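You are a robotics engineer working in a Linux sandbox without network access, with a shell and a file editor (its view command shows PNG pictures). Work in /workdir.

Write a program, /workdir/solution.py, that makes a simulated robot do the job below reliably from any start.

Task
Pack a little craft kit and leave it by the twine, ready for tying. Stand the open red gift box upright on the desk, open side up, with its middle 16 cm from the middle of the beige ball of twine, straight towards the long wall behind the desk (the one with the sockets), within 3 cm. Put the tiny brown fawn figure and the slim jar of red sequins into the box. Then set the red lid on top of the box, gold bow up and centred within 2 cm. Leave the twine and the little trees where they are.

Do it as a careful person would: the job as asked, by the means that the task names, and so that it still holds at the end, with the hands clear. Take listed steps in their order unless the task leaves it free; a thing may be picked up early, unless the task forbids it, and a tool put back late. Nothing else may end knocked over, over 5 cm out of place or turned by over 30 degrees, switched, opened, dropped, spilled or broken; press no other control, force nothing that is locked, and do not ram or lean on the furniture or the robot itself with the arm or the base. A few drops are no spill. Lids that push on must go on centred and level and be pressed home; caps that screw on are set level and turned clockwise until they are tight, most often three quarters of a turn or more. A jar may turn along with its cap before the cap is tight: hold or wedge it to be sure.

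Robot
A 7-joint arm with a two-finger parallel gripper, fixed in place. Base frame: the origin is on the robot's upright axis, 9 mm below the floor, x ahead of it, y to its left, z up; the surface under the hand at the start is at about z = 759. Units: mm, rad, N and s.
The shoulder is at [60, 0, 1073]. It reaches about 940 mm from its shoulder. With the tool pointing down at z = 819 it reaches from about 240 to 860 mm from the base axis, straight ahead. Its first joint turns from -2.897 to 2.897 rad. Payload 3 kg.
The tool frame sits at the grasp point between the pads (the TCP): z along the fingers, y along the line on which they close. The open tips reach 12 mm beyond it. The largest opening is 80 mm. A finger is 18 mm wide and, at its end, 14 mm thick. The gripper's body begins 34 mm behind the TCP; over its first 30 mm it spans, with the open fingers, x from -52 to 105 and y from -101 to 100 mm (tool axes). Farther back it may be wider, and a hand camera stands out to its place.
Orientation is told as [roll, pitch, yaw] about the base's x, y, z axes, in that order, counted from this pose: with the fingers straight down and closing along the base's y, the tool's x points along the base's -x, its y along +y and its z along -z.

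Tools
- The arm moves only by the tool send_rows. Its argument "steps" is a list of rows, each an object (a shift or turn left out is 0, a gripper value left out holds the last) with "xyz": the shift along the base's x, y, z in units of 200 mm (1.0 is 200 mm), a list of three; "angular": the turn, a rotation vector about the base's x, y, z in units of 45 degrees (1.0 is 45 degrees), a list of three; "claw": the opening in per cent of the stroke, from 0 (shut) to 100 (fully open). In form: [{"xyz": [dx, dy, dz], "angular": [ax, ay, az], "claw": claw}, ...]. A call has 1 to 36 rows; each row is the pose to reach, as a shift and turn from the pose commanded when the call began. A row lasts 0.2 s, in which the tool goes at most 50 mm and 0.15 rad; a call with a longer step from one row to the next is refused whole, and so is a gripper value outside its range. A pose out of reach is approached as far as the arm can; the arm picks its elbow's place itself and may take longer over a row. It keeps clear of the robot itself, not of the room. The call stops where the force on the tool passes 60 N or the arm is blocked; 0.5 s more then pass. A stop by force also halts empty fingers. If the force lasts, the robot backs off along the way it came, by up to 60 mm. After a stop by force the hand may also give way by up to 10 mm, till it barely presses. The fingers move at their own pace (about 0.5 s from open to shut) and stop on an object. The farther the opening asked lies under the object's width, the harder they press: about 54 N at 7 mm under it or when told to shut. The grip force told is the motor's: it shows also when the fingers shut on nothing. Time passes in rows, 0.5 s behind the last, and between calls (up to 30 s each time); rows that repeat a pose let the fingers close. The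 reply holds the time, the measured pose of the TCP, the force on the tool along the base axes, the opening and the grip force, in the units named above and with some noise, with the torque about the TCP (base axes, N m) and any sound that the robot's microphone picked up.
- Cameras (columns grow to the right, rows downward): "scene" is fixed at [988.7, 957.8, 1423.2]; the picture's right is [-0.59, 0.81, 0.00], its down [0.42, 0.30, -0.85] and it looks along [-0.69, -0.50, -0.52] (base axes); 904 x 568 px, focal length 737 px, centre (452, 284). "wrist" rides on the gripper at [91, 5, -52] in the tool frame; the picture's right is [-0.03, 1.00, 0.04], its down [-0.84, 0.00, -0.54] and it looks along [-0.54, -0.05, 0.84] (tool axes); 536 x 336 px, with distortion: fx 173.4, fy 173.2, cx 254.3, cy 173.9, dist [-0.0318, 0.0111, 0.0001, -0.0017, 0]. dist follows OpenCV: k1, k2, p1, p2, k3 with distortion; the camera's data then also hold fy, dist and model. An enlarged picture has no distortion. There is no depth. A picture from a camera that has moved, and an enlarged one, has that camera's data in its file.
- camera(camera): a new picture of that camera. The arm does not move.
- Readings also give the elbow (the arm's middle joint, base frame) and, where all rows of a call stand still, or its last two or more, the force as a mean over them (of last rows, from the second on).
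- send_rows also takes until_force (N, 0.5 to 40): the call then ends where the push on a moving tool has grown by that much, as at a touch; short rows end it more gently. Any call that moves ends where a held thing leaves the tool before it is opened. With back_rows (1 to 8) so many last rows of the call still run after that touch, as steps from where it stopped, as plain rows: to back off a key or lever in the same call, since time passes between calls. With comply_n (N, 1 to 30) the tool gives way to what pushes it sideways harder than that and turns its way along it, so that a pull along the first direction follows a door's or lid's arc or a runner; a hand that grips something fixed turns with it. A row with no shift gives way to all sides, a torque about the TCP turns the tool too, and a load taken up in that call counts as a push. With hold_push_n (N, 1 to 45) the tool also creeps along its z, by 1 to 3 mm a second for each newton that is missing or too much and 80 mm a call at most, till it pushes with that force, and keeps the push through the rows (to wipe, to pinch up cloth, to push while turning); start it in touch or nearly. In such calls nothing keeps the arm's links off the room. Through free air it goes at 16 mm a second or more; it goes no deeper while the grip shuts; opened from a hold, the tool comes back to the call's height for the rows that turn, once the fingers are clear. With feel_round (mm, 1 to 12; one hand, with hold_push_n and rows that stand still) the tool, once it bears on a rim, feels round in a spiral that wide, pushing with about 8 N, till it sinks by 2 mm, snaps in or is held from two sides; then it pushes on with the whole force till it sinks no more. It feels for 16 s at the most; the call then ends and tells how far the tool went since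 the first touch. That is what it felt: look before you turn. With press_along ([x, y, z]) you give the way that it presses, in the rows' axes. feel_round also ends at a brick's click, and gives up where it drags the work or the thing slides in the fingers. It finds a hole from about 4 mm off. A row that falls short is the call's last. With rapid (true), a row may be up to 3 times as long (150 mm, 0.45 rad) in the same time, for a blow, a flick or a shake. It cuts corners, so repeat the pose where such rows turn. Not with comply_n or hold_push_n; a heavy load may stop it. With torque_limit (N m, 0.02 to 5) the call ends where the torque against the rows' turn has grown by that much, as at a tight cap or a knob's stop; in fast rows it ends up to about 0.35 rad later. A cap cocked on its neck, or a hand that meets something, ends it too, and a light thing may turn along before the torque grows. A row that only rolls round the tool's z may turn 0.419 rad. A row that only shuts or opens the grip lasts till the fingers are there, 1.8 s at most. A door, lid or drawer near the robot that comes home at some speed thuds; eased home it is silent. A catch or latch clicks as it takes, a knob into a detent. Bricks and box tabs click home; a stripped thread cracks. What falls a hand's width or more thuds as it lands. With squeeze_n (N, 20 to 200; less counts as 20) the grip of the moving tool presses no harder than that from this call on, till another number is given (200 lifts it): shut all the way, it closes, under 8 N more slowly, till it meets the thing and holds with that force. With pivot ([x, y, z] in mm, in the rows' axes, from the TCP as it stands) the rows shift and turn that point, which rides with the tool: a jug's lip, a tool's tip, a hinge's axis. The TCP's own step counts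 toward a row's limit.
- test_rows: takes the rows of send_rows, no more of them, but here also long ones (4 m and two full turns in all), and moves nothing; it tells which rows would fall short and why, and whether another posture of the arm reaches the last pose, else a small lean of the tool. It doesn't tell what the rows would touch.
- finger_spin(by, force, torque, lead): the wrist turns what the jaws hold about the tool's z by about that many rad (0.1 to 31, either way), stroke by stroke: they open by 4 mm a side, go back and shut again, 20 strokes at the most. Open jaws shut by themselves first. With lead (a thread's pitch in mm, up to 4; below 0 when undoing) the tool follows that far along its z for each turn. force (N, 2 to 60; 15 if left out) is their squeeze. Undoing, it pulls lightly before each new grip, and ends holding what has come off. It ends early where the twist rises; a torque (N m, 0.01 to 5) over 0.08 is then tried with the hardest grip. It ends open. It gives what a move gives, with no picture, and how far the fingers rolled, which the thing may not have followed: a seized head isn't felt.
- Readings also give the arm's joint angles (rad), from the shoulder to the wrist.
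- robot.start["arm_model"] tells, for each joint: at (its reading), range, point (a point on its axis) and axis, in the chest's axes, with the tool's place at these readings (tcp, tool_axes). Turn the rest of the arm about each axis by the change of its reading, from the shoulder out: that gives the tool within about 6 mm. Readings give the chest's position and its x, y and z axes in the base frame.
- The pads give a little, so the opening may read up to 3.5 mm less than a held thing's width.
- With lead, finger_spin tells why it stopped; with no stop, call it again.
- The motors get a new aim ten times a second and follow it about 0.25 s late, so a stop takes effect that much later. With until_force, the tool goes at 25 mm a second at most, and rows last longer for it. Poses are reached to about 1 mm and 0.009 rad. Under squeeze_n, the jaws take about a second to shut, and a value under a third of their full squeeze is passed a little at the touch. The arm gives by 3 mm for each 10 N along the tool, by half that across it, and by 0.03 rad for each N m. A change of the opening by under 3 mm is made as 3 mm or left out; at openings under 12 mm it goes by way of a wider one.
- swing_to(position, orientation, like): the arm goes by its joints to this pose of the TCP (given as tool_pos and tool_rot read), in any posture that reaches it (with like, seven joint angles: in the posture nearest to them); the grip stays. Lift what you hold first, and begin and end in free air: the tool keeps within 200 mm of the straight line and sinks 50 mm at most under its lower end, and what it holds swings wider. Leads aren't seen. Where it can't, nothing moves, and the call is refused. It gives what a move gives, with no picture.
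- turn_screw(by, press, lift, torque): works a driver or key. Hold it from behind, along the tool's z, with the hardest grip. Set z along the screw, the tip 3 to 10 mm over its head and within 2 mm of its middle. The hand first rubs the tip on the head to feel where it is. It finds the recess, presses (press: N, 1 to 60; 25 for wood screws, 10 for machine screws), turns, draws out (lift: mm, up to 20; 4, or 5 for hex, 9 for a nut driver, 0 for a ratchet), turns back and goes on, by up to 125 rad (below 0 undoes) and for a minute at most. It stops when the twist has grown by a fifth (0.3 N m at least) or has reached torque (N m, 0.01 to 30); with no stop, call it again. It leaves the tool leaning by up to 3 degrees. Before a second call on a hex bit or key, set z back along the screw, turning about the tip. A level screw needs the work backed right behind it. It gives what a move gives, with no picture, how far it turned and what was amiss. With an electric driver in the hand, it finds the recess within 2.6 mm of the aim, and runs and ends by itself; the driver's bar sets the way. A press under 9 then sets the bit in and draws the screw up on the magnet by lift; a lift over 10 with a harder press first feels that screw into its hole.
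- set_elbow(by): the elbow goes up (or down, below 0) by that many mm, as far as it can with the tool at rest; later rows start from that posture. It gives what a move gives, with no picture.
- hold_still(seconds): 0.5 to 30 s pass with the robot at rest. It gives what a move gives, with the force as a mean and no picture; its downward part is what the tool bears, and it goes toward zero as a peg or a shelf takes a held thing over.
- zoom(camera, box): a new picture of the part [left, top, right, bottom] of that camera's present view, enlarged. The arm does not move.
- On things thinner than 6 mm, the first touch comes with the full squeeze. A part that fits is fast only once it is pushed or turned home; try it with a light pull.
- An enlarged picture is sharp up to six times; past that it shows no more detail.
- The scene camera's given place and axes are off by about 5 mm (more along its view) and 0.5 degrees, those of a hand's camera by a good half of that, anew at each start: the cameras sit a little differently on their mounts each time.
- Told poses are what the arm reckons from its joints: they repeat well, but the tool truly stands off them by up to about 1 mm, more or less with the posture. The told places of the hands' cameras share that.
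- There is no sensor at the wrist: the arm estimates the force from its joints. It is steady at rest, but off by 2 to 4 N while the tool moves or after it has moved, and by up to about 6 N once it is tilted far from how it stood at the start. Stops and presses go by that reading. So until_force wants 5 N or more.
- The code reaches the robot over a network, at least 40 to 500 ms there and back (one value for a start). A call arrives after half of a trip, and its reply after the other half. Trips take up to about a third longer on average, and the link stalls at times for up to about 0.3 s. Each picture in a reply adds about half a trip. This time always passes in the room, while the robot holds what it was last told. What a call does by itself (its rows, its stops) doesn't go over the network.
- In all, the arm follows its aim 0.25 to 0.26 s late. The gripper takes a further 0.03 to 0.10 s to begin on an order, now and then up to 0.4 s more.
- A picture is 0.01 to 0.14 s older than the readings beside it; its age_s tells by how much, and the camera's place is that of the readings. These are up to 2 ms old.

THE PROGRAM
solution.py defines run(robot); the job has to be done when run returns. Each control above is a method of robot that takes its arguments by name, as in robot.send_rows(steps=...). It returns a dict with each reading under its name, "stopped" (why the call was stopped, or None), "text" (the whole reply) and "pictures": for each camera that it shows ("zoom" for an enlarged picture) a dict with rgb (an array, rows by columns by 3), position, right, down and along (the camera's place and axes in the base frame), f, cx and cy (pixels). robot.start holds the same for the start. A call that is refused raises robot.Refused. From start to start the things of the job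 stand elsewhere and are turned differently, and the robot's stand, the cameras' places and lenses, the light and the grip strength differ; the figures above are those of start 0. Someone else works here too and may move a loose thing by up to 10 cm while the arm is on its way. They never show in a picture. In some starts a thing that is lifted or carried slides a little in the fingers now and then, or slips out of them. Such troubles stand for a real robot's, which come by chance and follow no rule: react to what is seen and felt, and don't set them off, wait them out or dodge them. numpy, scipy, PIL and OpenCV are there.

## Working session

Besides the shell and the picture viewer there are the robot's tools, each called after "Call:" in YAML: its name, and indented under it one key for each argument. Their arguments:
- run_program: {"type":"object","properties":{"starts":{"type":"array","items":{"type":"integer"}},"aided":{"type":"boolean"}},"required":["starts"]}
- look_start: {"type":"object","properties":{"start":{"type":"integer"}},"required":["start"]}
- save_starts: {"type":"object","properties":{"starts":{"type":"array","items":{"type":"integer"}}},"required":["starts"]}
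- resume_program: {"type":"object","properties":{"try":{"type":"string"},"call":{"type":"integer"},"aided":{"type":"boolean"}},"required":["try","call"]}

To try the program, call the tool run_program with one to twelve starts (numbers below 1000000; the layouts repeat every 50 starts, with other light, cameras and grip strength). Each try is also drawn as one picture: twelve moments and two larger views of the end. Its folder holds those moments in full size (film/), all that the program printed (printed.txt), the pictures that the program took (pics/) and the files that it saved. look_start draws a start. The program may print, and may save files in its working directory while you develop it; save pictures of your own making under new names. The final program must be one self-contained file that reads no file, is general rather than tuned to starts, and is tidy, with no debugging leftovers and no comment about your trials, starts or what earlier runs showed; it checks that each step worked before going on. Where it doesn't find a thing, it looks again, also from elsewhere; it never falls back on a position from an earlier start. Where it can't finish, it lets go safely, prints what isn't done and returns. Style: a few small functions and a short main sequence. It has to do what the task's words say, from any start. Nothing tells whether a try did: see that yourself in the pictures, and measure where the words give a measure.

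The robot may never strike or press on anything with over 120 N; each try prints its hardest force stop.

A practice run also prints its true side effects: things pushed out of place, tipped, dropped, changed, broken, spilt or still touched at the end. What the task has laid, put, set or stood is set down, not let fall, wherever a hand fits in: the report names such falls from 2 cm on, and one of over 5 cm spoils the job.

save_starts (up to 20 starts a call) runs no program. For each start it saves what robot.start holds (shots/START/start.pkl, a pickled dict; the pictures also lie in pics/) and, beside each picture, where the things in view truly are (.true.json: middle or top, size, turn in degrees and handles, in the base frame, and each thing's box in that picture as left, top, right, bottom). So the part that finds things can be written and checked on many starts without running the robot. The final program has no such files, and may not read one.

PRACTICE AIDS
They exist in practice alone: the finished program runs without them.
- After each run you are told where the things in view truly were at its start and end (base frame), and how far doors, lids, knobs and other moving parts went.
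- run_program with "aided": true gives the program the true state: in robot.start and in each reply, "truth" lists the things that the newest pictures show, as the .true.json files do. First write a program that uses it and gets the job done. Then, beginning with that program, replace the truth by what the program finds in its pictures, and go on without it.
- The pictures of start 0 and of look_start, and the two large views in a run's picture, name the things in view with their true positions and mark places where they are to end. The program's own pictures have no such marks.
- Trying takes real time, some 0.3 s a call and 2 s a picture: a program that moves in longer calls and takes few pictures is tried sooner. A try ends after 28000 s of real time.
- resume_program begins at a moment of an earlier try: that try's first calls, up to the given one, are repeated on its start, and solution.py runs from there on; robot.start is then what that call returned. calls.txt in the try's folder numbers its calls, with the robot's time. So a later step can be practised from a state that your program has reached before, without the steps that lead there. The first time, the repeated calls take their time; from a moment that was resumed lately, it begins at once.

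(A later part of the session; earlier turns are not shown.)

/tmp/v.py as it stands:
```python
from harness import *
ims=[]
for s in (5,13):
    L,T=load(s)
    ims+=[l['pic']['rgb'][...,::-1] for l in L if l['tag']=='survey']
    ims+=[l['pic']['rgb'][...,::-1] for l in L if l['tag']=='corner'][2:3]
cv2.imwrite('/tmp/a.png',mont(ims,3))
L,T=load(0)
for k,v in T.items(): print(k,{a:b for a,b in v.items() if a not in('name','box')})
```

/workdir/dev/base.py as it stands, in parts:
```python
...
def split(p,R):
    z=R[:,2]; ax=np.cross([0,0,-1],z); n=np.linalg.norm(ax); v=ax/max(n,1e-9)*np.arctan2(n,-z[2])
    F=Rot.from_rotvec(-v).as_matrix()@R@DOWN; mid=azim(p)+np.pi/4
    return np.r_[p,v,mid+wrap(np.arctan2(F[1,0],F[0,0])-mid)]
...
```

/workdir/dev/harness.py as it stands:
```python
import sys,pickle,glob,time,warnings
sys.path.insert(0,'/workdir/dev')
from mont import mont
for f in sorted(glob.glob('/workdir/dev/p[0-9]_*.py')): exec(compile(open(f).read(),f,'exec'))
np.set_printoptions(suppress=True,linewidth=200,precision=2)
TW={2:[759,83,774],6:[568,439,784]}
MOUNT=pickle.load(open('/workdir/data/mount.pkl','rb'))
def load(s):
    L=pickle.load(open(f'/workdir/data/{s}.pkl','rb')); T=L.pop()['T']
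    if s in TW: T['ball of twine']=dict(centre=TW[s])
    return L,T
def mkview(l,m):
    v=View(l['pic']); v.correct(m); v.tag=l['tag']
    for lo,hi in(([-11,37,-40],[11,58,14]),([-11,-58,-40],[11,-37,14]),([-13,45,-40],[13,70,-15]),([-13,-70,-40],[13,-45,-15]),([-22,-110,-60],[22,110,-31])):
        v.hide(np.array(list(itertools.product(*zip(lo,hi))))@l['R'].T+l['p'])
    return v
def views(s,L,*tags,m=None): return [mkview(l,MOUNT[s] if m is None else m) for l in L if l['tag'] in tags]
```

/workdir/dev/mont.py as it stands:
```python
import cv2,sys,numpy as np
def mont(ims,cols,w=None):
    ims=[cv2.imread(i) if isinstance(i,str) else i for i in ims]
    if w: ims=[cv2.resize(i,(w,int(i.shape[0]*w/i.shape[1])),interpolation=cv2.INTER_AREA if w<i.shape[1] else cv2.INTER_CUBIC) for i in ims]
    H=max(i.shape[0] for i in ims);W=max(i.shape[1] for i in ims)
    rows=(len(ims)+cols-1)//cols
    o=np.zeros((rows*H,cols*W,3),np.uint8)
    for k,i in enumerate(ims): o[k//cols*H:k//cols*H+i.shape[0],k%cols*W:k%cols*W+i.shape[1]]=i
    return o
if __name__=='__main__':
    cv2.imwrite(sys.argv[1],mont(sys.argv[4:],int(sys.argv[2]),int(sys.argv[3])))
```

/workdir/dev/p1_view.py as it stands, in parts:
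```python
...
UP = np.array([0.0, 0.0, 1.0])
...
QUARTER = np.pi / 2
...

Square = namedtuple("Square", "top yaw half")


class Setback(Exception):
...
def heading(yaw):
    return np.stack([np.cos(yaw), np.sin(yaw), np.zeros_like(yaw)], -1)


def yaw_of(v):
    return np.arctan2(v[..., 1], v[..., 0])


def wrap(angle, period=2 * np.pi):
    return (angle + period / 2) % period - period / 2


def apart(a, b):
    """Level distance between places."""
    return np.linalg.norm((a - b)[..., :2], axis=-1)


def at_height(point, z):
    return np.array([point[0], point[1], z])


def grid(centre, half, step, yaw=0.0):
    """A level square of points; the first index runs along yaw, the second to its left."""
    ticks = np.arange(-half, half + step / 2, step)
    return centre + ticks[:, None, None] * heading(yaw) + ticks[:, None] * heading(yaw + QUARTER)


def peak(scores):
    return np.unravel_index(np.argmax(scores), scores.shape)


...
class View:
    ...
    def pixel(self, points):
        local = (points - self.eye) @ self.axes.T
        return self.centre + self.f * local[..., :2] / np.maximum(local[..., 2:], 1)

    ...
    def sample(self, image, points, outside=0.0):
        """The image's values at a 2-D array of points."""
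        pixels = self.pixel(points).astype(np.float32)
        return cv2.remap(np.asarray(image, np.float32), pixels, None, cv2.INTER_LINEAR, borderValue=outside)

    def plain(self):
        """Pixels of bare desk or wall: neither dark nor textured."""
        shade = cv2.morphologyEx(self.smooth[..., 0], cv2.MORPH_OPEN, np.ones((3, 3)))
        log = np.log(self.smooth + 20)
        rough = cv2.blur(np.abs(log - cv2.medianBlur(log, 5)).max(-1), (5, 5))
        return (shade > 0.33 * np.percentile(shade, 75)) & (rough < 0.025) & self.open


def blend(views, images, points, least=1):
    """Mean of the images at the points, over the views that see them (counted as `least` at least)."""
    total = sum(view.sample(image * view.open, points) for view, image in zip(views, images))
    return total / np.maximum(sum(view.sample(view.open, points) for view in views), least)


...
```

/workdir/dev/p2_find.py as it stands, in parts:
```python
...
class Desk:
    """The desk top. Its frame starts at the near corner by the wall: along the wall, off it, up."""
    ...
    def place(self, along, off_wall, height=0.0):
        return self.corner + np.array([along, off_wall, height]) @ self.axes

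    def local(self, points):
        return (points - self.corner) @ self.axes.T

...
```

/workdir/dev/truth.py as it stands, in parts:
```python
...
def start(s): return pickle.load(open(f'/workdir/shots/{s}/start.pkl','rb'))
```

View /tmp/a.png

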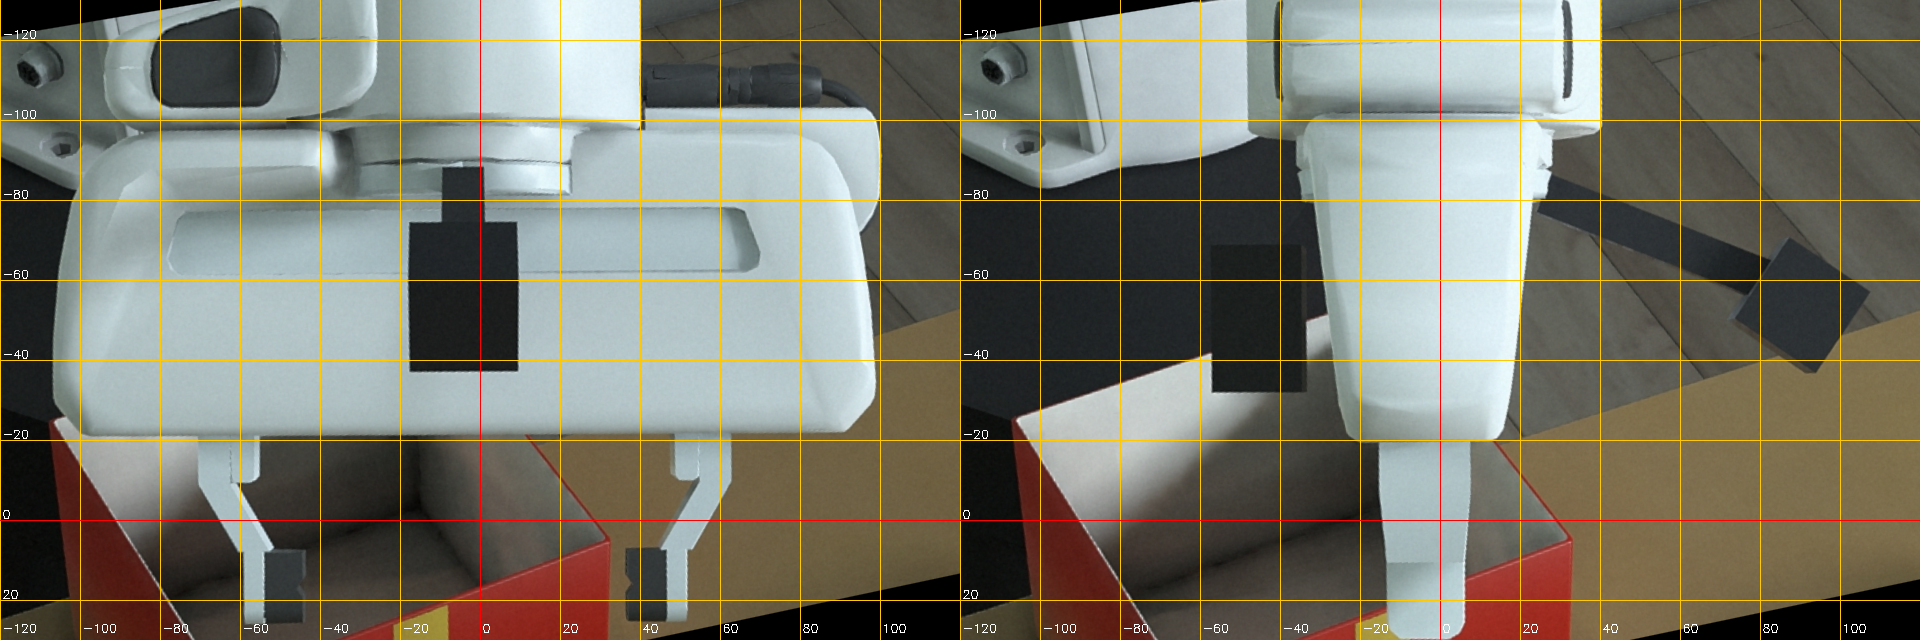

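```bash
cd /workdir/dev; echo $PYTHONPATH; cp /tmp/v.py v.py; python3 v.py | cut -c1-170
```

```text
gift box {'centre': [376.0, 376.0, 807.0], 'size': [131.0, 131.0, 97.0], 'yaw': -132.0, 'tilt': 0, 'foot_top_z': [759.0, 856.0]}
craft desk {'top': [803.0, 998.0, 759.0], 'size': [1640.0, 650.0], 'yaw': 38.0}
fawn figurine {'centre': [98.0, 830.0, 773.0], 'size': [23.0, 9.0, 28.0], 'yaw': 177.0, 'tilt': 0, 'foot_top_z': [759.0, 787.0]}
sequin jar {'centre': [230.0, 869.0, 797.0], 'size': [30.0, 30.0, 76.0], 'yaw': 49.0, 'tilt': 0, 'foot_top_z': [759.0, 835.0]}
box lid {'centre': [672.0, 264.0, 785.0], 'size': [139.0, 139.0, 52.0], 'yaw': 156.0, 'tilt': 0, 'foot_top_z': [759.0, 811.0]}
ball of twine {'centre': [550.0, 394.0, 794.0], 'size': [74.0, 74.0, 71.0], 'yaw': 38.0, 'tilt': 0, 'foot_top_z': [759.0, 829.0]}
white pom-pom {'centre': [269.0, 533.0, 763.0], 'size': [9.0, 9.0, 9.0], 'yaw': 38.0, 'tilt': 0, 'foot_top_z': [759.0, 768.0]}
pine pick {'centre': [355.0, 618.0, 775.0], 'size': [61.0, 79.0, 35.0], 'yaw': 38.0, 'tilt': 0, 'foot_top_z': [758.0, 793.0]}
fir sprig {'centre': [227.0, 769.0, 767.0], 'size': [27.0, 72.0, 16.0], 'yaw': 38.0, 'tilt': 0, 'foot_top_z': [759.0, 775.0]}
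mini gift parcel {'centre': [288.0, 840.0, 769.0], 'size': [20.0, 20.0, 19.0], 'yaw': 44.0, 'tilt': 1, 'foot_top_z': [759.0, 779.0]}
glitter snowflake {'centre': [404.0, 758.0, 762.0], 'size': [51.0, 46.0, 2.0], 'yaw': 40.0, 'tilt': 5, 'foot_top_z': [758.0, 766.0]}
frosted bottle-brush tree {'centre': [135.0, 788.0, 811.0], 'size': [40.0, 40.0, 105.0], 'yaw': 38.0, 'tilt': 0, 'foot_top_z': [759.0, 864.0]}
leaning frosted bottle-brush tree {'centre': [106.0, 750.0, 810.0], 'size': [40.0, 40.0, 103.0], 'yaw': 38.0, 'tilt': 0, 'foot_top_z': [759.0, 861.0]}
sequin jar cap {'centre': [230.0, 869.0, 832.0], 'size': [28.0, 28.0, 12.0], 'yaw': 49.0, 'tilt': 0, 'foot_top_z': [826.0, 838.0]}
mini teal bottle-brush tree {'centre': [200.0, 814.0, 780.0], 'size': [16.0, 16.0, 43.0], 'yaw': 38.0, 'tilt': 0, 'foot_top_z': [759.0, 801.0]}
blue bottle-brush tree {'centre': [138.0, 870.0, 799.0], 'size': [28.0, 28.0, 80.0], 'yaw': 61.0, 'tilt': 0, 'foot_top_z': [759.0, 839.0]}
tall green bottle-brush tree {'centre': [76.0, 706.0, 813.0], 'size': [45.0, 45.0, 109.0], 'yaw': 38.0, 'tilt': 0, 'foot_top_z': [759.0, 867.0]}
berry zip bag {'centre': [137.0, 610.0, 762.0], 'corners': [[126.0, 673.0, 759.0], [72.0, 627.0, 759.0], [143.0, 545.0, 759.0], [191.0, 599.0, 759.0]], 'top_z': 770.0}
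wired craft berry {'centre': [152.0, 593.0, 764.0], 'size': [27.0, 9.0, 9.0], 'yaw': -118.0, 'tilt': 0, 'foot_top_z': [759.0, 768.0]}
tinsel pipe cleaner {'centre': [246.0, 646.0, 761.0], 'corners': [[154.0, 732.0, 761.0], [154.0, 732.0, 761.0], [327.0, 552.0, 761.0], [327.0, 552.0, 761.0]], 'top_z': 76
white glue pot {'centre': [723.0, 680.0, 782.0], 'size': [90.0, 88.0, 46.0], 'yaw': 38.0, 'tilt': 0, 'foot_top_z': [759.0, 805.0]}
```

View /tmp/a.png

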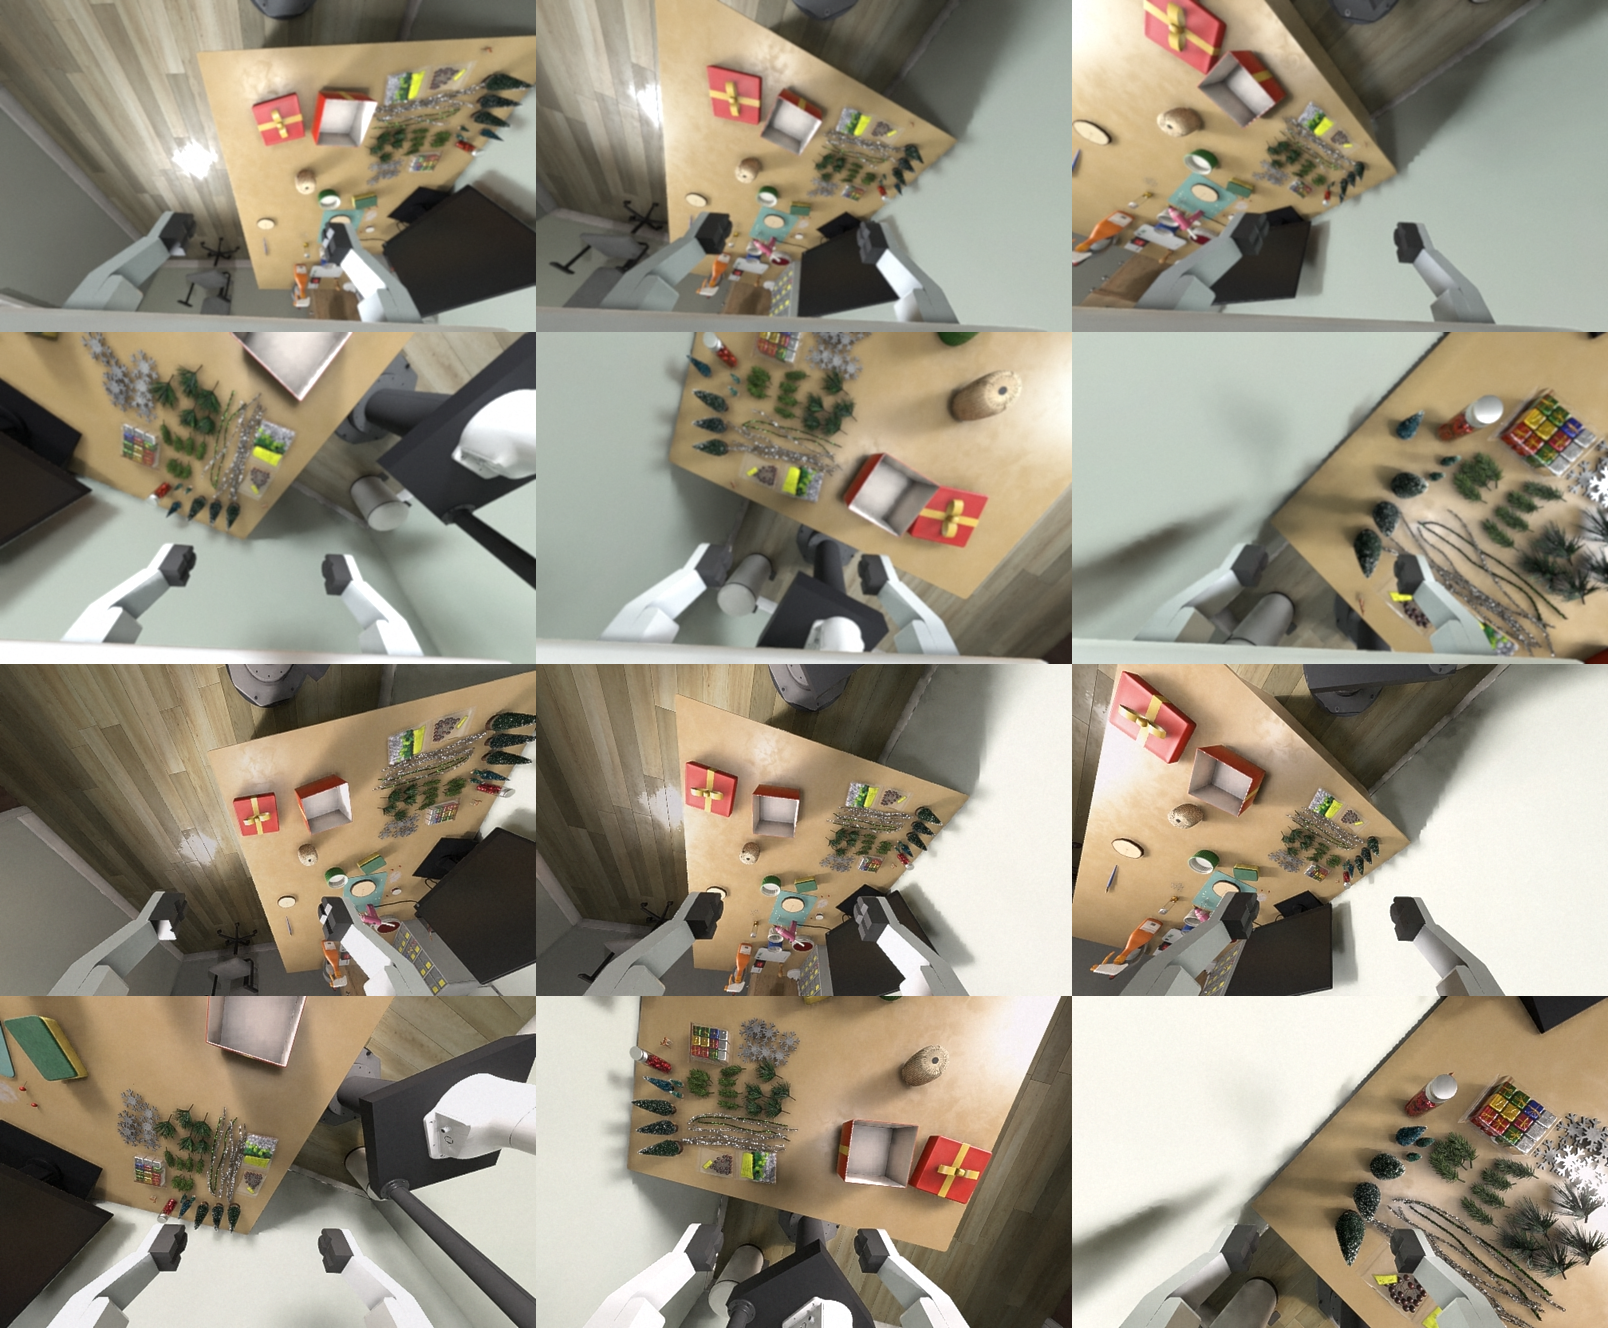

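```bash
cd /workdir/dev; cat > v.py <<'E'
from harness import *
ims=[]
for s in range(20):
    L,T=load(s)
    c=np.array(T['fawn figurine']['centre'])
    V=views(s,L,'fawn')
    for v in V[:4]:
        u=v.pixel(c).astype(int); h=int(30*v.f/np.linalg.norm(c-v.eye))
        im=cv2.getRectSubPix(v.rgb,(2*h,2*h),tuple(map(float,u)))
        ims.append(cv2.resize(im[...,::-1],(130,130),interpolation=cv2.INTER_AREA))
    ims+=[np.zeros((130,130,3),np.uint8)]*(4-len(V[:4]))
cv2.imwrite('/tmp/a.png',mont(ims,12))
E
python3 v.py
```

```text
(no output)
```

View /tmp/a.png

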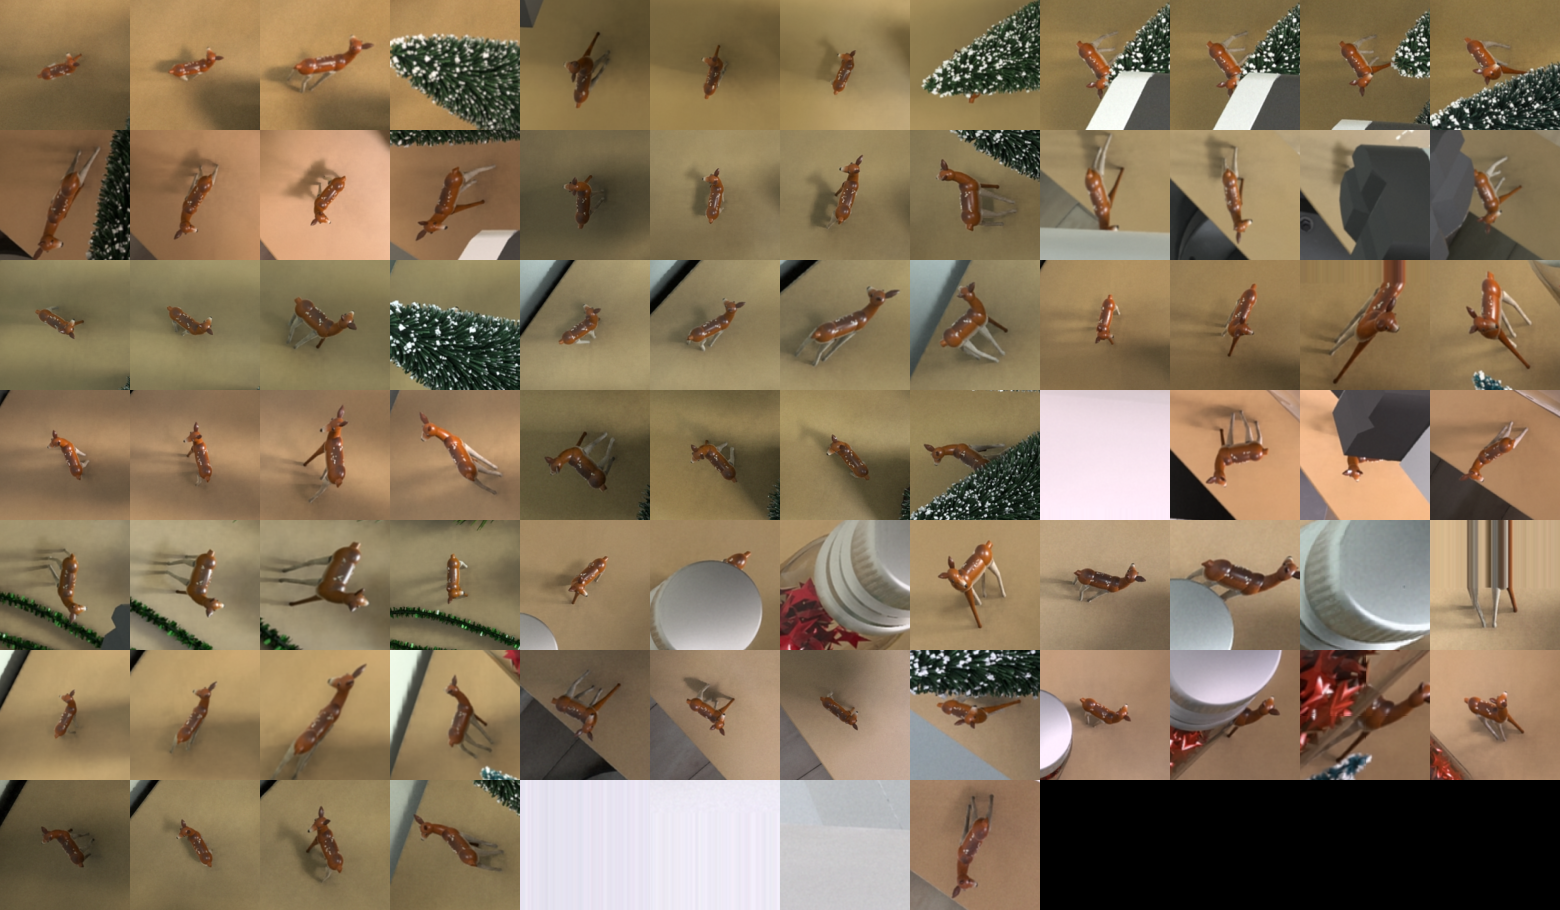

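```bash
cd /workdir/dev; cat >> harness.py <<'E'
def true_desk(T):
    d=Desk.__new__(Desk); dk=T['craft desk']; d.yaw=np.radians(dk['yaw']); d.z=dk['top'][2]; d.depth=942
    d.to_wall=heading(d.yaw+QUARTER); d.corner=np.array(dk['top'])-850*heading(d.yaw)+355*d.to_wall; d.axes=np.array([heading(d.yaw),-d.to_wall,UP]); return d
E
cat > v.py <<'E'
from harness import *
ims=[]
def tawny(v):
    r,g,b=cv2.split(v.smooth)
    wood=np.median(v.rust[v.plain()&(v.warm>0.1)])
    return np.clip((v.rust-wood-0.03)/0.06,0,1)*np.clip(((g-b)/(r-g+1)-0.1)/0.15,0,1)
for s in (0,3,5,6,12,13,16,17):
    L,T=load(s); d=true_desk(T)
    c=np.array(T['fawn figurine']['centre'])
    V=views(s,L,'corner','tile')
    P=grid(d.place(220,200,15),260,1.3,d.yaw)
    pl=blend(V,[tawny(v) for v in V],P,2)
    rgb=np.stack([blend(V,[v.smooth[...,k] for v in V],P) for k in (2,1,0)],-1)
    im=np.repeat((pl*255)[...,None],3,-1).astype(np.uint8)
    i=peak(-apart(P,c)); cv2.circle(im,(int(i[1]),int(i[0])),20,(0,255,0))
    ims+=[rgb.astype(np.uint8),im]
cv2.imwrite('/tmp/a.png',mont(ims,4))
E
python3 v.py
```

```text
/workdir/dev/v.py:6: RuntimeWarning: divide by zero encountered in divide
  return np.clip((v.rust-wood-0.03)/0.06,0,1)*np.clip(((g-b)/(r-g+1)-0.1)/0.15,0,1)
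```

View /tmp/a.png

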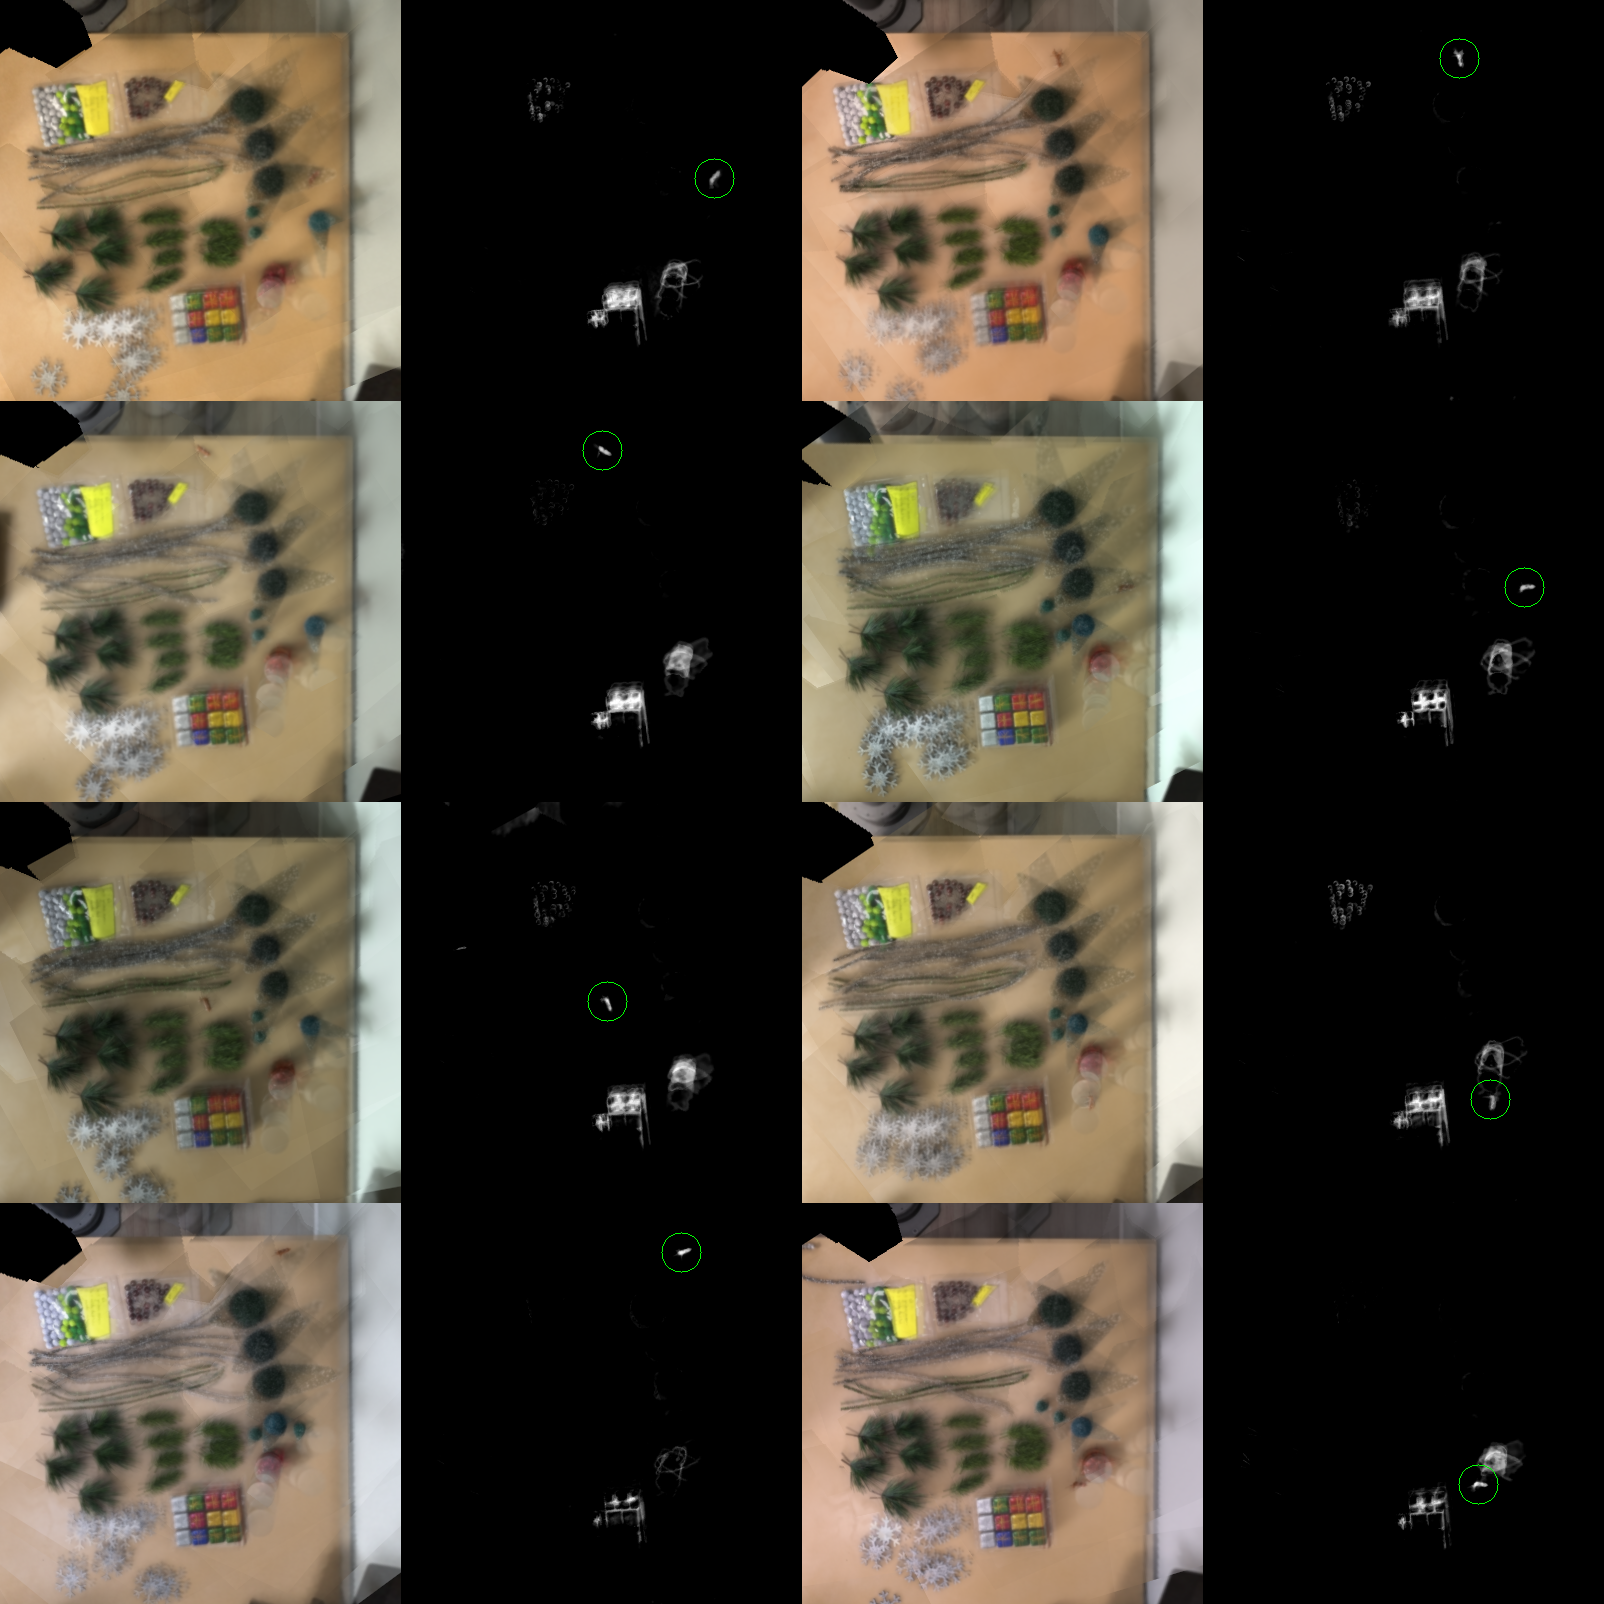

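```bash
cd /workdir/dev; cat > v.py <<'E'
from harness import *
for s in range(20):
    L,T=load(s); st=pickle.load(open(f'../shots/{s}/start.pkl','rb')); d=true_desk(T)
    C=lambda n:np.array(T[n]['centre'])
    a0=yaw_of(np.array(st['tool_pos'])-SHOULDER)
    print(s,st['tool_pos'],st['tool_rot'],'a0 %.2f'%a0,'box %.2f'%(yaw_of(C('gift box')-SHOULDER)-a0),'desk %.2f'%(d.yaw-a0),'fawn',d.local(C('fawn figurine')).round(),T['fawn figurine']['size'],'yaw %.0f'%wrap(T['fawn figurine']['yaw']-T['craft desk']['yaw'],180),'jar',d.local(C('sequin jar')).round(),T['sequin jar']['size'],'lid',d.local(C('box lid')).round()[:2])
E
python3 v.py
```

```text
0 [359.5, 211.3, 1110.1] [0.0, 0.0, 0.0] a0 0.61 box 0.26 desk 0.05 fawn [191.  53.  14.] [23.0, 9.0, 28.0] yaw -41 jar [319. 104.  38.] [30.0, 30.0, 76.0] lid [295. 853.]
1 [312.3, 441.2, 1125.2] [0.0, 0.002, 0.0] a0 1.05 box -1.00 desk -0.98 fawn [53. 92. 13.] [22.0, 9.0, 27.0] yaw 25 jar [321. 108.  38.] [30.0, 30.0, 76.0] lid [265. 860.]
2 [282.6, 361.6, 1145.6] [0.0, 0.0, 0.0] a0 1.02 box -0.64 desk -0.91 fawn [134.  71.  14.] [24.0, 10.0, 29.0] yaw 69 jar [299.  85.  38.] [30.0, 30.0, 76.0] lid [312. 835.]
3 [428.1, -160.1, 1100.1] [0.0, 0.0, 0.001] a0 -0.41 box 0.52 desk 0.43 fawn [ 36. 127.  14.] [24.0, 10.0, 29.0] yaw 10 jar [313. 107.  38.] [30.0, 30.0, 76.0] lid [204. 851.]
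4 [247.4, 458.4, 1116.3] [0.0, 0.0, 0.0] a0 1.18 box -0.26 desk -0.45 fawn [162.  49.  14.] [24.0, 10.0, 29.0] yaw 23 jar [297.  94.  38.] [30.0, 30.0, 76.0] lid [285. 865.]
5 [334.5, 351.5, 1138.1] [0.0, 0.0, 0.0] a0 0.91 box -0.58 desk -0.86 fawn [ 24. 199.  14.] [22.0, 9.0, 27.0] yaw 55 jar [295.  98.  38.] [30.0, 30.0, 76.0] lid [190. 723.]
6 [186.5, 430.8, 1095.4] [0.0, 0.0, 0.0] a0 1.29 box -0.35 desk -0.59 fawn [202.  43.  14.] [23.0, 10.0, 28.0] yaw -86 jar [295.  74.  38.] [30.0, 30.0, 76.0] lid [235. 787.]
7 [340.5, 302.9, 1110.4] [0.0, 0.0, 0.0] a0 0.82 box 0.03 desk -0.06 fawn [248.  30.  15.] [25.0, 10.0, 30.0] yaw -20 jar [312. 110.  38.] [30.0, 30.0, 76.0] lid [186. 820.]
8 [352.4, 333.4, 1090.5] [0.0, 0.0, 0.0] a0 0.85 box 0.26 desk -0.07 fawn [285.  38.  13.] [22.0, 9.0, 26.0] yaw 19 jar [299.  90.  38.] [30.0, 30.0, 76.0] lid [103. 808.]
9 [329.1, 337.7, 1141.9] [0.0, 0.0, -0.002] a0 0.90 box -0.64 desk -0.79 fawn [229.  38.  14.] [23.0, 10.0, 28.0] yaw 54 jar [291.  82.  38.] [30.0, 30.0, 76.0] lid [275. 887.]
10 [393.6, 40.4, 1137.6] [0.0, 0.0, 0.002] a0 0.12 box 0.07 desk -0.05 fawn [80. 95. 14.] [24.0, 10.0, 29.0] yaw 87 jar [307. 101.  38.] [30.0, 30.0, 76.0] lid [327. 838.]
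11 [16.3, 478.0, 1127.0] [0.0, 0.0, 0.002] a0 1.66 box -0.77 desk -0.98 fawn [ 27. 235.  14.] [23.0, 10.0, 29.0] yaw -26 jar [293. 106.  38.] [30.0, 30.0, 76.0] lid [ 62. 764.]
12 [483.9, -141.6, 1099.0] [0.0, 0.0, 0.0] a0 -0.32 box 0.29 desk 0.32 fawn [219. 192.  14.] [23.0, 9.0, 28.0] yaw 19 jar [309.  93.  38.] [30.0, 30.0, 76.0] lid [163. 795.]
13 [5.9, 421.0, 1125.4] [0.0, 0.0, 0.0] a0 1.70 box -0.85 desk -0.97 fawn [346.  87.  15.] [24.0, 10.0, 29.0] yaw -11 jar [293.  86.  38.] [30.0, 30.0, 76.0] lid [230. 845.]
14 [275.8, 399.6, 1159.8] [0.0, 0.0, 0.0] a0 1.08 box -0.12 desk -0.34 fawn [359.  97.  14.] [24.0, 10.0, 29.0] yaw -65 jar [289.  89.  38.] [30.0, 30.0, 76.0] lid [259. 879.]
15 [388.0, 280.8, 1138.0] [0.002, 0.005, -0.004] a0 0.71 box 0.35 desk 0.09 fawn [282.  32.  14.] [22.0, 9.0, 26.0] yaw 0 jar [303.  77.  38.] [30.0, 30.0, 76.0] lid [350. 838.]
16 [402.7, 270.9, 1074.4] [0.0, 0.0, 0.0] a0 0.67 box -0.49 desk -0.65 fawn [23. 96. 14.] [21.0, 9.0, 26.0] yaw -73 jar [294. 109.  39.] [30.0, 30.0, 76.0] lid [281. 820.]
17 [546.0, -89.3, 1126.7] [0.0, 0.0, 0.0] a0 -0.18 box 0.14 desk 0.18 fawn [325. 102.  13.] [22.0, 9.0, 27.0] yaw 83 jar [293.  81.  38.] [30.0, 30.0, 76.0] lid [107. 832.]
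18 [460.9, -14.3, 1099.9] [0.002, 0.0, -0.002] a0 -0.04 box 0.34 desk 0.12 fawn [157.  31.  15.] [23.0, 10.0, 28.0] yaw 68 jar [295.  93.  38.] [30.0, 30.0, 76.0] lid [ 89. 828.]
19 [311.4, 383.2, 1124.1] [0.0, 0.0, 0.0] a0 0.99 box 0.14 desk -0.12 fawn [ 33. 336.  14.] [24.0, 10.0, 29.0] yaw 2 jar [298.  95.  38.] [30.0, 30.0, 76.0] lid [ 89. 807.]
```

```bash
cd /workdir/dev; cat > v.py <<'E'
from harness import *
ims=[]
for s in (0,3,5,6,8,12,13,15,19):
    L,T=load(s); d=true_desk(T)
    V=views(s,L,'corner','tile','survey')
    pl=[v.plain().astype(np.float32) for v in V]
    dark=[(v.smooth[...,0]<0.33*np.percentile(v.smooth[...,0],75)).astype(np.float32) for v in V]
    t=time.time()
    P=grid(d.place(250,220,0),270,2.5,d.yaw); H=np.zeros(P.shape[:2]); M=H*0
    for z in np.arange(2.5,200,2.5):
        occ=sum(v.sample(f,P+z*UP) for v,f in zip(V,pl))<.5
        H[occ&((z<=30)|(H>z-4))]=z
        M+=occ*(z>120)
    print(time.time()-t)
    im=cv2.applyColorMap((H*2).clip(0,255).astype(np.uint8),cv2.COLORMAP_TURBO)
    im[M>25]=255
    ims.append(cv2.resize(im,None,fx=2,fy=2,interpolation=0))
cv2.imwrite('/tmp/a.png',mont(ims,3))
E
python3 v.py
```

```text
3.4337918758392334
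2.1008448600769043
2.1293468475341797
2.170275926589966
2.269727945327759
2.1725964546203613
2.214747190475464
2.1051406860351562
2.1817314624786377
```

View /tmp/a.png

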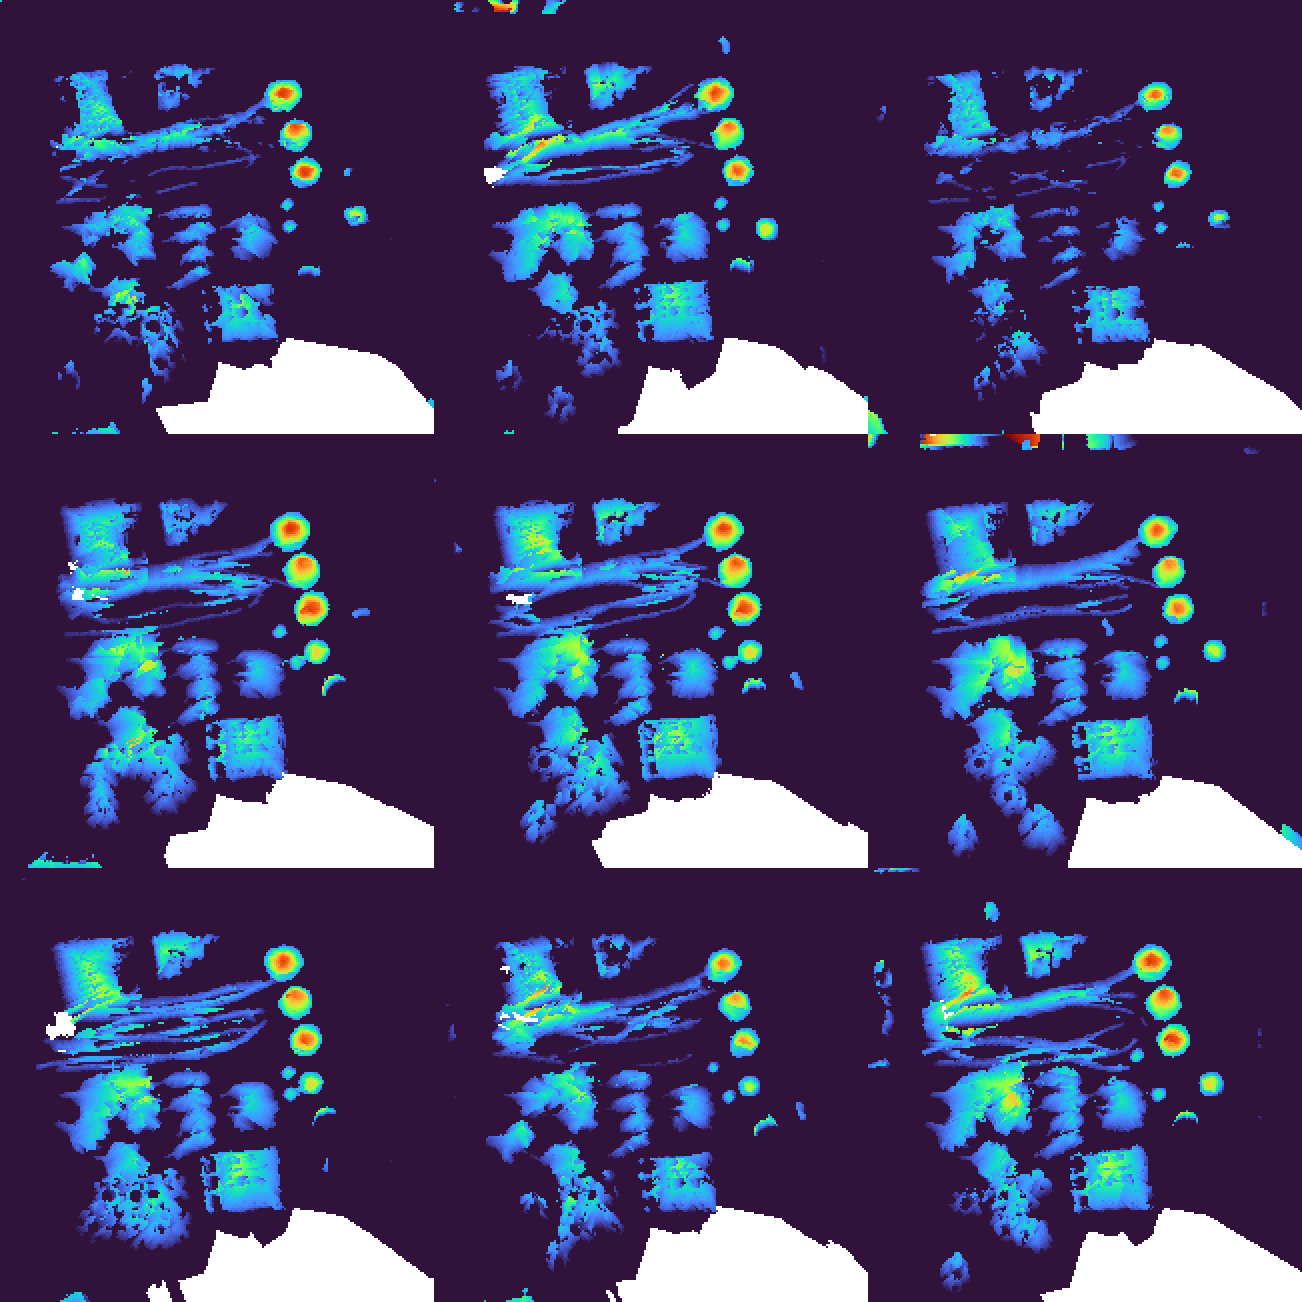

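```bash
cd /workdir/dev; python3 - <<'E'
s=open('p1_view.py').read()
s=s.replace('''        shade = cv2.morphologyEx(self.smooth[..., 0], cv2.MORPH_OPEN, np.ones((3, 3)))
        log = np.log(self.smooth + 20)
        rough = cv2.blur(np.abs(log - cv2.medianBlur(log, 5)).max(-1), (5, 5))
        return (shade > 0.33 * np.percentile(shade, 75)) & (rough < 0.025) & self.open
''','''        shade = cv2.erode(self.smooth[..., 0], np.ones((3, 3)))
        spread = cv2.morphologyEx(np.log(self.smooth + 20), cv2.MORPH_GRADIENT, np.ones((3, 3))).max(-1)
        return (shade > 0.33 * np.percentile(shade, 75)) & (cv2.blur(spread, (3, 3)) < 0.16) & self.open

    def ruddy(self):
        """Votes from 0 to 1 for pixels redder than the desk's wood: the orange-brown and the crimson ones."""
        r, g, b = cv2.split(self.smooth)
        wood = self.rust[self.open & (self.warm > 0.08) & (g - b > 0.4 * (r - g))]
        excess = self.rust - (np.median(wood) if wood.size else 0.1)
        orange = np.clip(((g - b) / np.maximum(r - g, 1) - 0.1) / 0.15, 0, 1)
        return np.clip((excess - 0.03) / 0.06, 0, 1) * orange, np.clip((self.red - 0.04) / 0.06, 0, 1) * (excess > 0)
''')
s=s.replace('''Square = namedtuple("Square", "top yaw half")
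''','''Square = namedtuple("Square", "top yaw half")
Small = namedtuple("Small", "middle yaw length width")    # its part to be gripped, seen from above
''')
open('p1_view.py','w').write(s)
E
cat > p3_small.py <<'E'


def densest_cloud(views, images, centre, half, heights, step):
    """The connected points round a place that most views see in the images' colour, and their vote."""
    points = np.array([grid(centre + height * UP, half, step) for height in heights])
    votes = blend(views, images, points.reshape(-1, *points.shape[2:]), 2).reshape(points.shape[:3])
    core = ndimage.gaussian_filter(votes, 1.5)
    labels = ndimage.label(ndimage.gaussian_filter(votes, 0.7) > 0.8 * core.max())[0]
    return points[labels == max(labels[peak(core)], 1)], core.max()


def level_extent(cloud):
    """Middle, yaw, length and width of a cloud seen from above."""
    middle = cloud.mean(0)
    variances, directions = np.linalg.eigh(np.cov(cloud[:, :2].T))
    width, length = 4 * np.sqrt(np.abs(variances))
    return Small(middle, yaw_of(directions[:, 1]), length, width)
E
cat > v.py <<'E'
from harness import *
ims=[]
for s in range(20):
    if s==2: continue
    L,T=load(s); d=true_desk(T); o=f'{s}'
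    for n,tag,k,half,hs,step in(('fawn figurine','fawn',0,22,np.arange(1,32,1.),1),('sequin jar','jar',1,50,np.arange(2,80,2.),2)):
        V=views(s,L,tag); c=np.array(T[n]['centre'])
        V=sorted(V,key=lambda v:apart(v.eye,c))[:3]
        cl,q=densest_cloud(V,[v.ruddy()[k] for v in V],at_height(c,d.z)+[3,-2,0],half,hs,step)
        z=cl[:,2]-d.z
        e=level_extent(cl[np.abs(z-np.median(z))<(3.5,15)[k]])
        dv=e.middle-c; a=np.radians(T[n]['yaw'])
        o+=f" | q {q:.2f} n {len(cl)} z {np.percentile(z,[2,50,98]).round()} d {dv@heading(a):.1f} {dv@heading(a+QUARTER):.1f} yaw {np.degrees(wrap(e.yaw-a,np.pi)):.0f} LW {e.length:.0f} {e.width:.0f}"
    print(o)
E
python3 v.py
```

```text
0 | q 0.84 n 1306 z [ 5. 18. 30.] d 1.0 0.9 yaw 6 LW 23 6 | q 0.88 n 328 z [ 2. 18. 30.] d 10.4 -56.8 yaw 33 LW 16 12
1 | q 0.87 n 790 z [ 6. 14. 24.] d 3.8 0.6 yaw 4 LW 21 5 | q 0.87 n 496 z [ 2. 14. 28.] d 12.1 -53.9 yaw -19 LW 25 12
3 | q 0.81 n 1660 z [ 1. 13. 26.] d -1.1 -1.2 yaw 8 LW 23 5 | q 0.96 n 439 z [ 2. 16. 30.] d 18.8 -55.9 yaw -13 LW 23 8
4 | q 0.88 n 1233 z [ 7. 17. 27.] d 1.8 0.6 yaw 3 LW 22 5 | q 0.68 n 539 z [54. 68. 78.] d 25.9 -42.9 yaw -33 LW 26 13
5 | q 0.62 n 391 z [ 1. 11. 23.] d -3.8 0.5 yaw -60 LW 7 4 | q 0.69 n 2075 z [ 2. 26. 50.] d -0.1 0.3 yaw -26 LW 36 21
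6 | q 0.89 n 862 z [ 6. 14. 24.] d 3.0 0.3 yaw 6 LW 22 6 | q 0.75 n 2068 z [ 2. 22. 46.] d -0.4 -0.4 yaw -28 LW 29 24
7 | q 0.83 n 1963 z [ 2. 18. 30.] d 1.5 0.9 yaw 6 LW 26 6 | q 0.85 n 190 z [ 2. 16. 26.] d 14.3 -50.8 yaw 23 LW 15 8
8 | q 0.90 n 933 z [ 7. 17. 27.] d 1.4 -0.5 yaw 4 LW 20 5 | q 0.80 n 437 z [52. 66. 78.] d 13.4 -48.5 yaw -39 LW 25 13
9 | q 0.87 n 830 z [ 7. 16. 25.] d 1.3 2.3 yaw 3 LW 23 5 | q 0.73 n 2349 z [ 2. 22. 46.] d 0.3 -0.5 yaw -28 LW 35 23
10 | q 0.89 n 825 z [10. 19. 29.] d 0.4 0.3 yaw 8 LW 22 7 | q 0.77 n 1792 z [ 2. 28. 50.] d -0.6 1.6 yaw -62 LW 35 20
11 | q 0.53 n 760 z [ 1. 12. 31.] d 4.4 1.0 yaw 1 LW 14 6 | q 0.79 n 2452 z [ 2. 22. 44.] d -2.1 2.7 yaw -30 LW 36 23
12 | q 0.86 n 745 z [10. 17. 26.] d 2.4 0.3 yaw 5 LW 21 5 | q 0.68 n 1946 z [ 2. 28. 50.] d 2.2 0.1 yaw -54 LW 32 22
13 | q 0.72 n 269 z [11. 19. 25.] d 8.1 2.1 yaw 10 LW 8 5 | q 0.74 n 2610 z [ 2. 22. 48.] d -1.4 1.8 yaw -29 LW 32 24
14 | q 0.80 n 1980 z [ 3. 17. 31.] d 0.4 -0.8 yaw 13 LW 27 9 | q 0.66 n 2651 z [ 2. 24. 48.] d 1.3 -0.6 yaw -49 LW 31 25
15 | q 0.78 n 1214 z [ 1. 13. 26.] d 0.0 0.3 yaw 8 LW 26 5 | q 0.81 n 1972 z [ 2. 20. 44.] d 0.2 -0.0 yaw -56 LW 27 22
16 | q 0.82 n 1136 z [ 2. 13. 23.] d 3.7 0.5 yaw 3 LW 19 7 | q 0.96 n 389 z [ 2. 12. 28.] d 51.8 -42.4 yaw 24 LW 15 13
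17 | q 0.83 n 577 z [ 7. 19. 30.] d -4.2 0.3 yaw 63 LW 10 5 | q 0.76 n 2018 z [ 2. 24. 46.] d 0.4 -0.6 yaw -35 LW 29 25
18 | q 0.89 n 880 z [ 7. 15. 24.] d 0.8 1.2 yaw 3 LW 22 5 | q 0.69 n 2523 z [ 2. 22. 46.] d 0.9 1.1 yaw -64 LW 35 23
19 | q 0.41 n 1226 z [ 1. 15. 31.] d 3.6 2.3 yaw -4 LW 21 5 | q 0.74 n 2896 z [ 2. 24. 48.] d -0.9 2.0 yaw -55 LW 35 24
```

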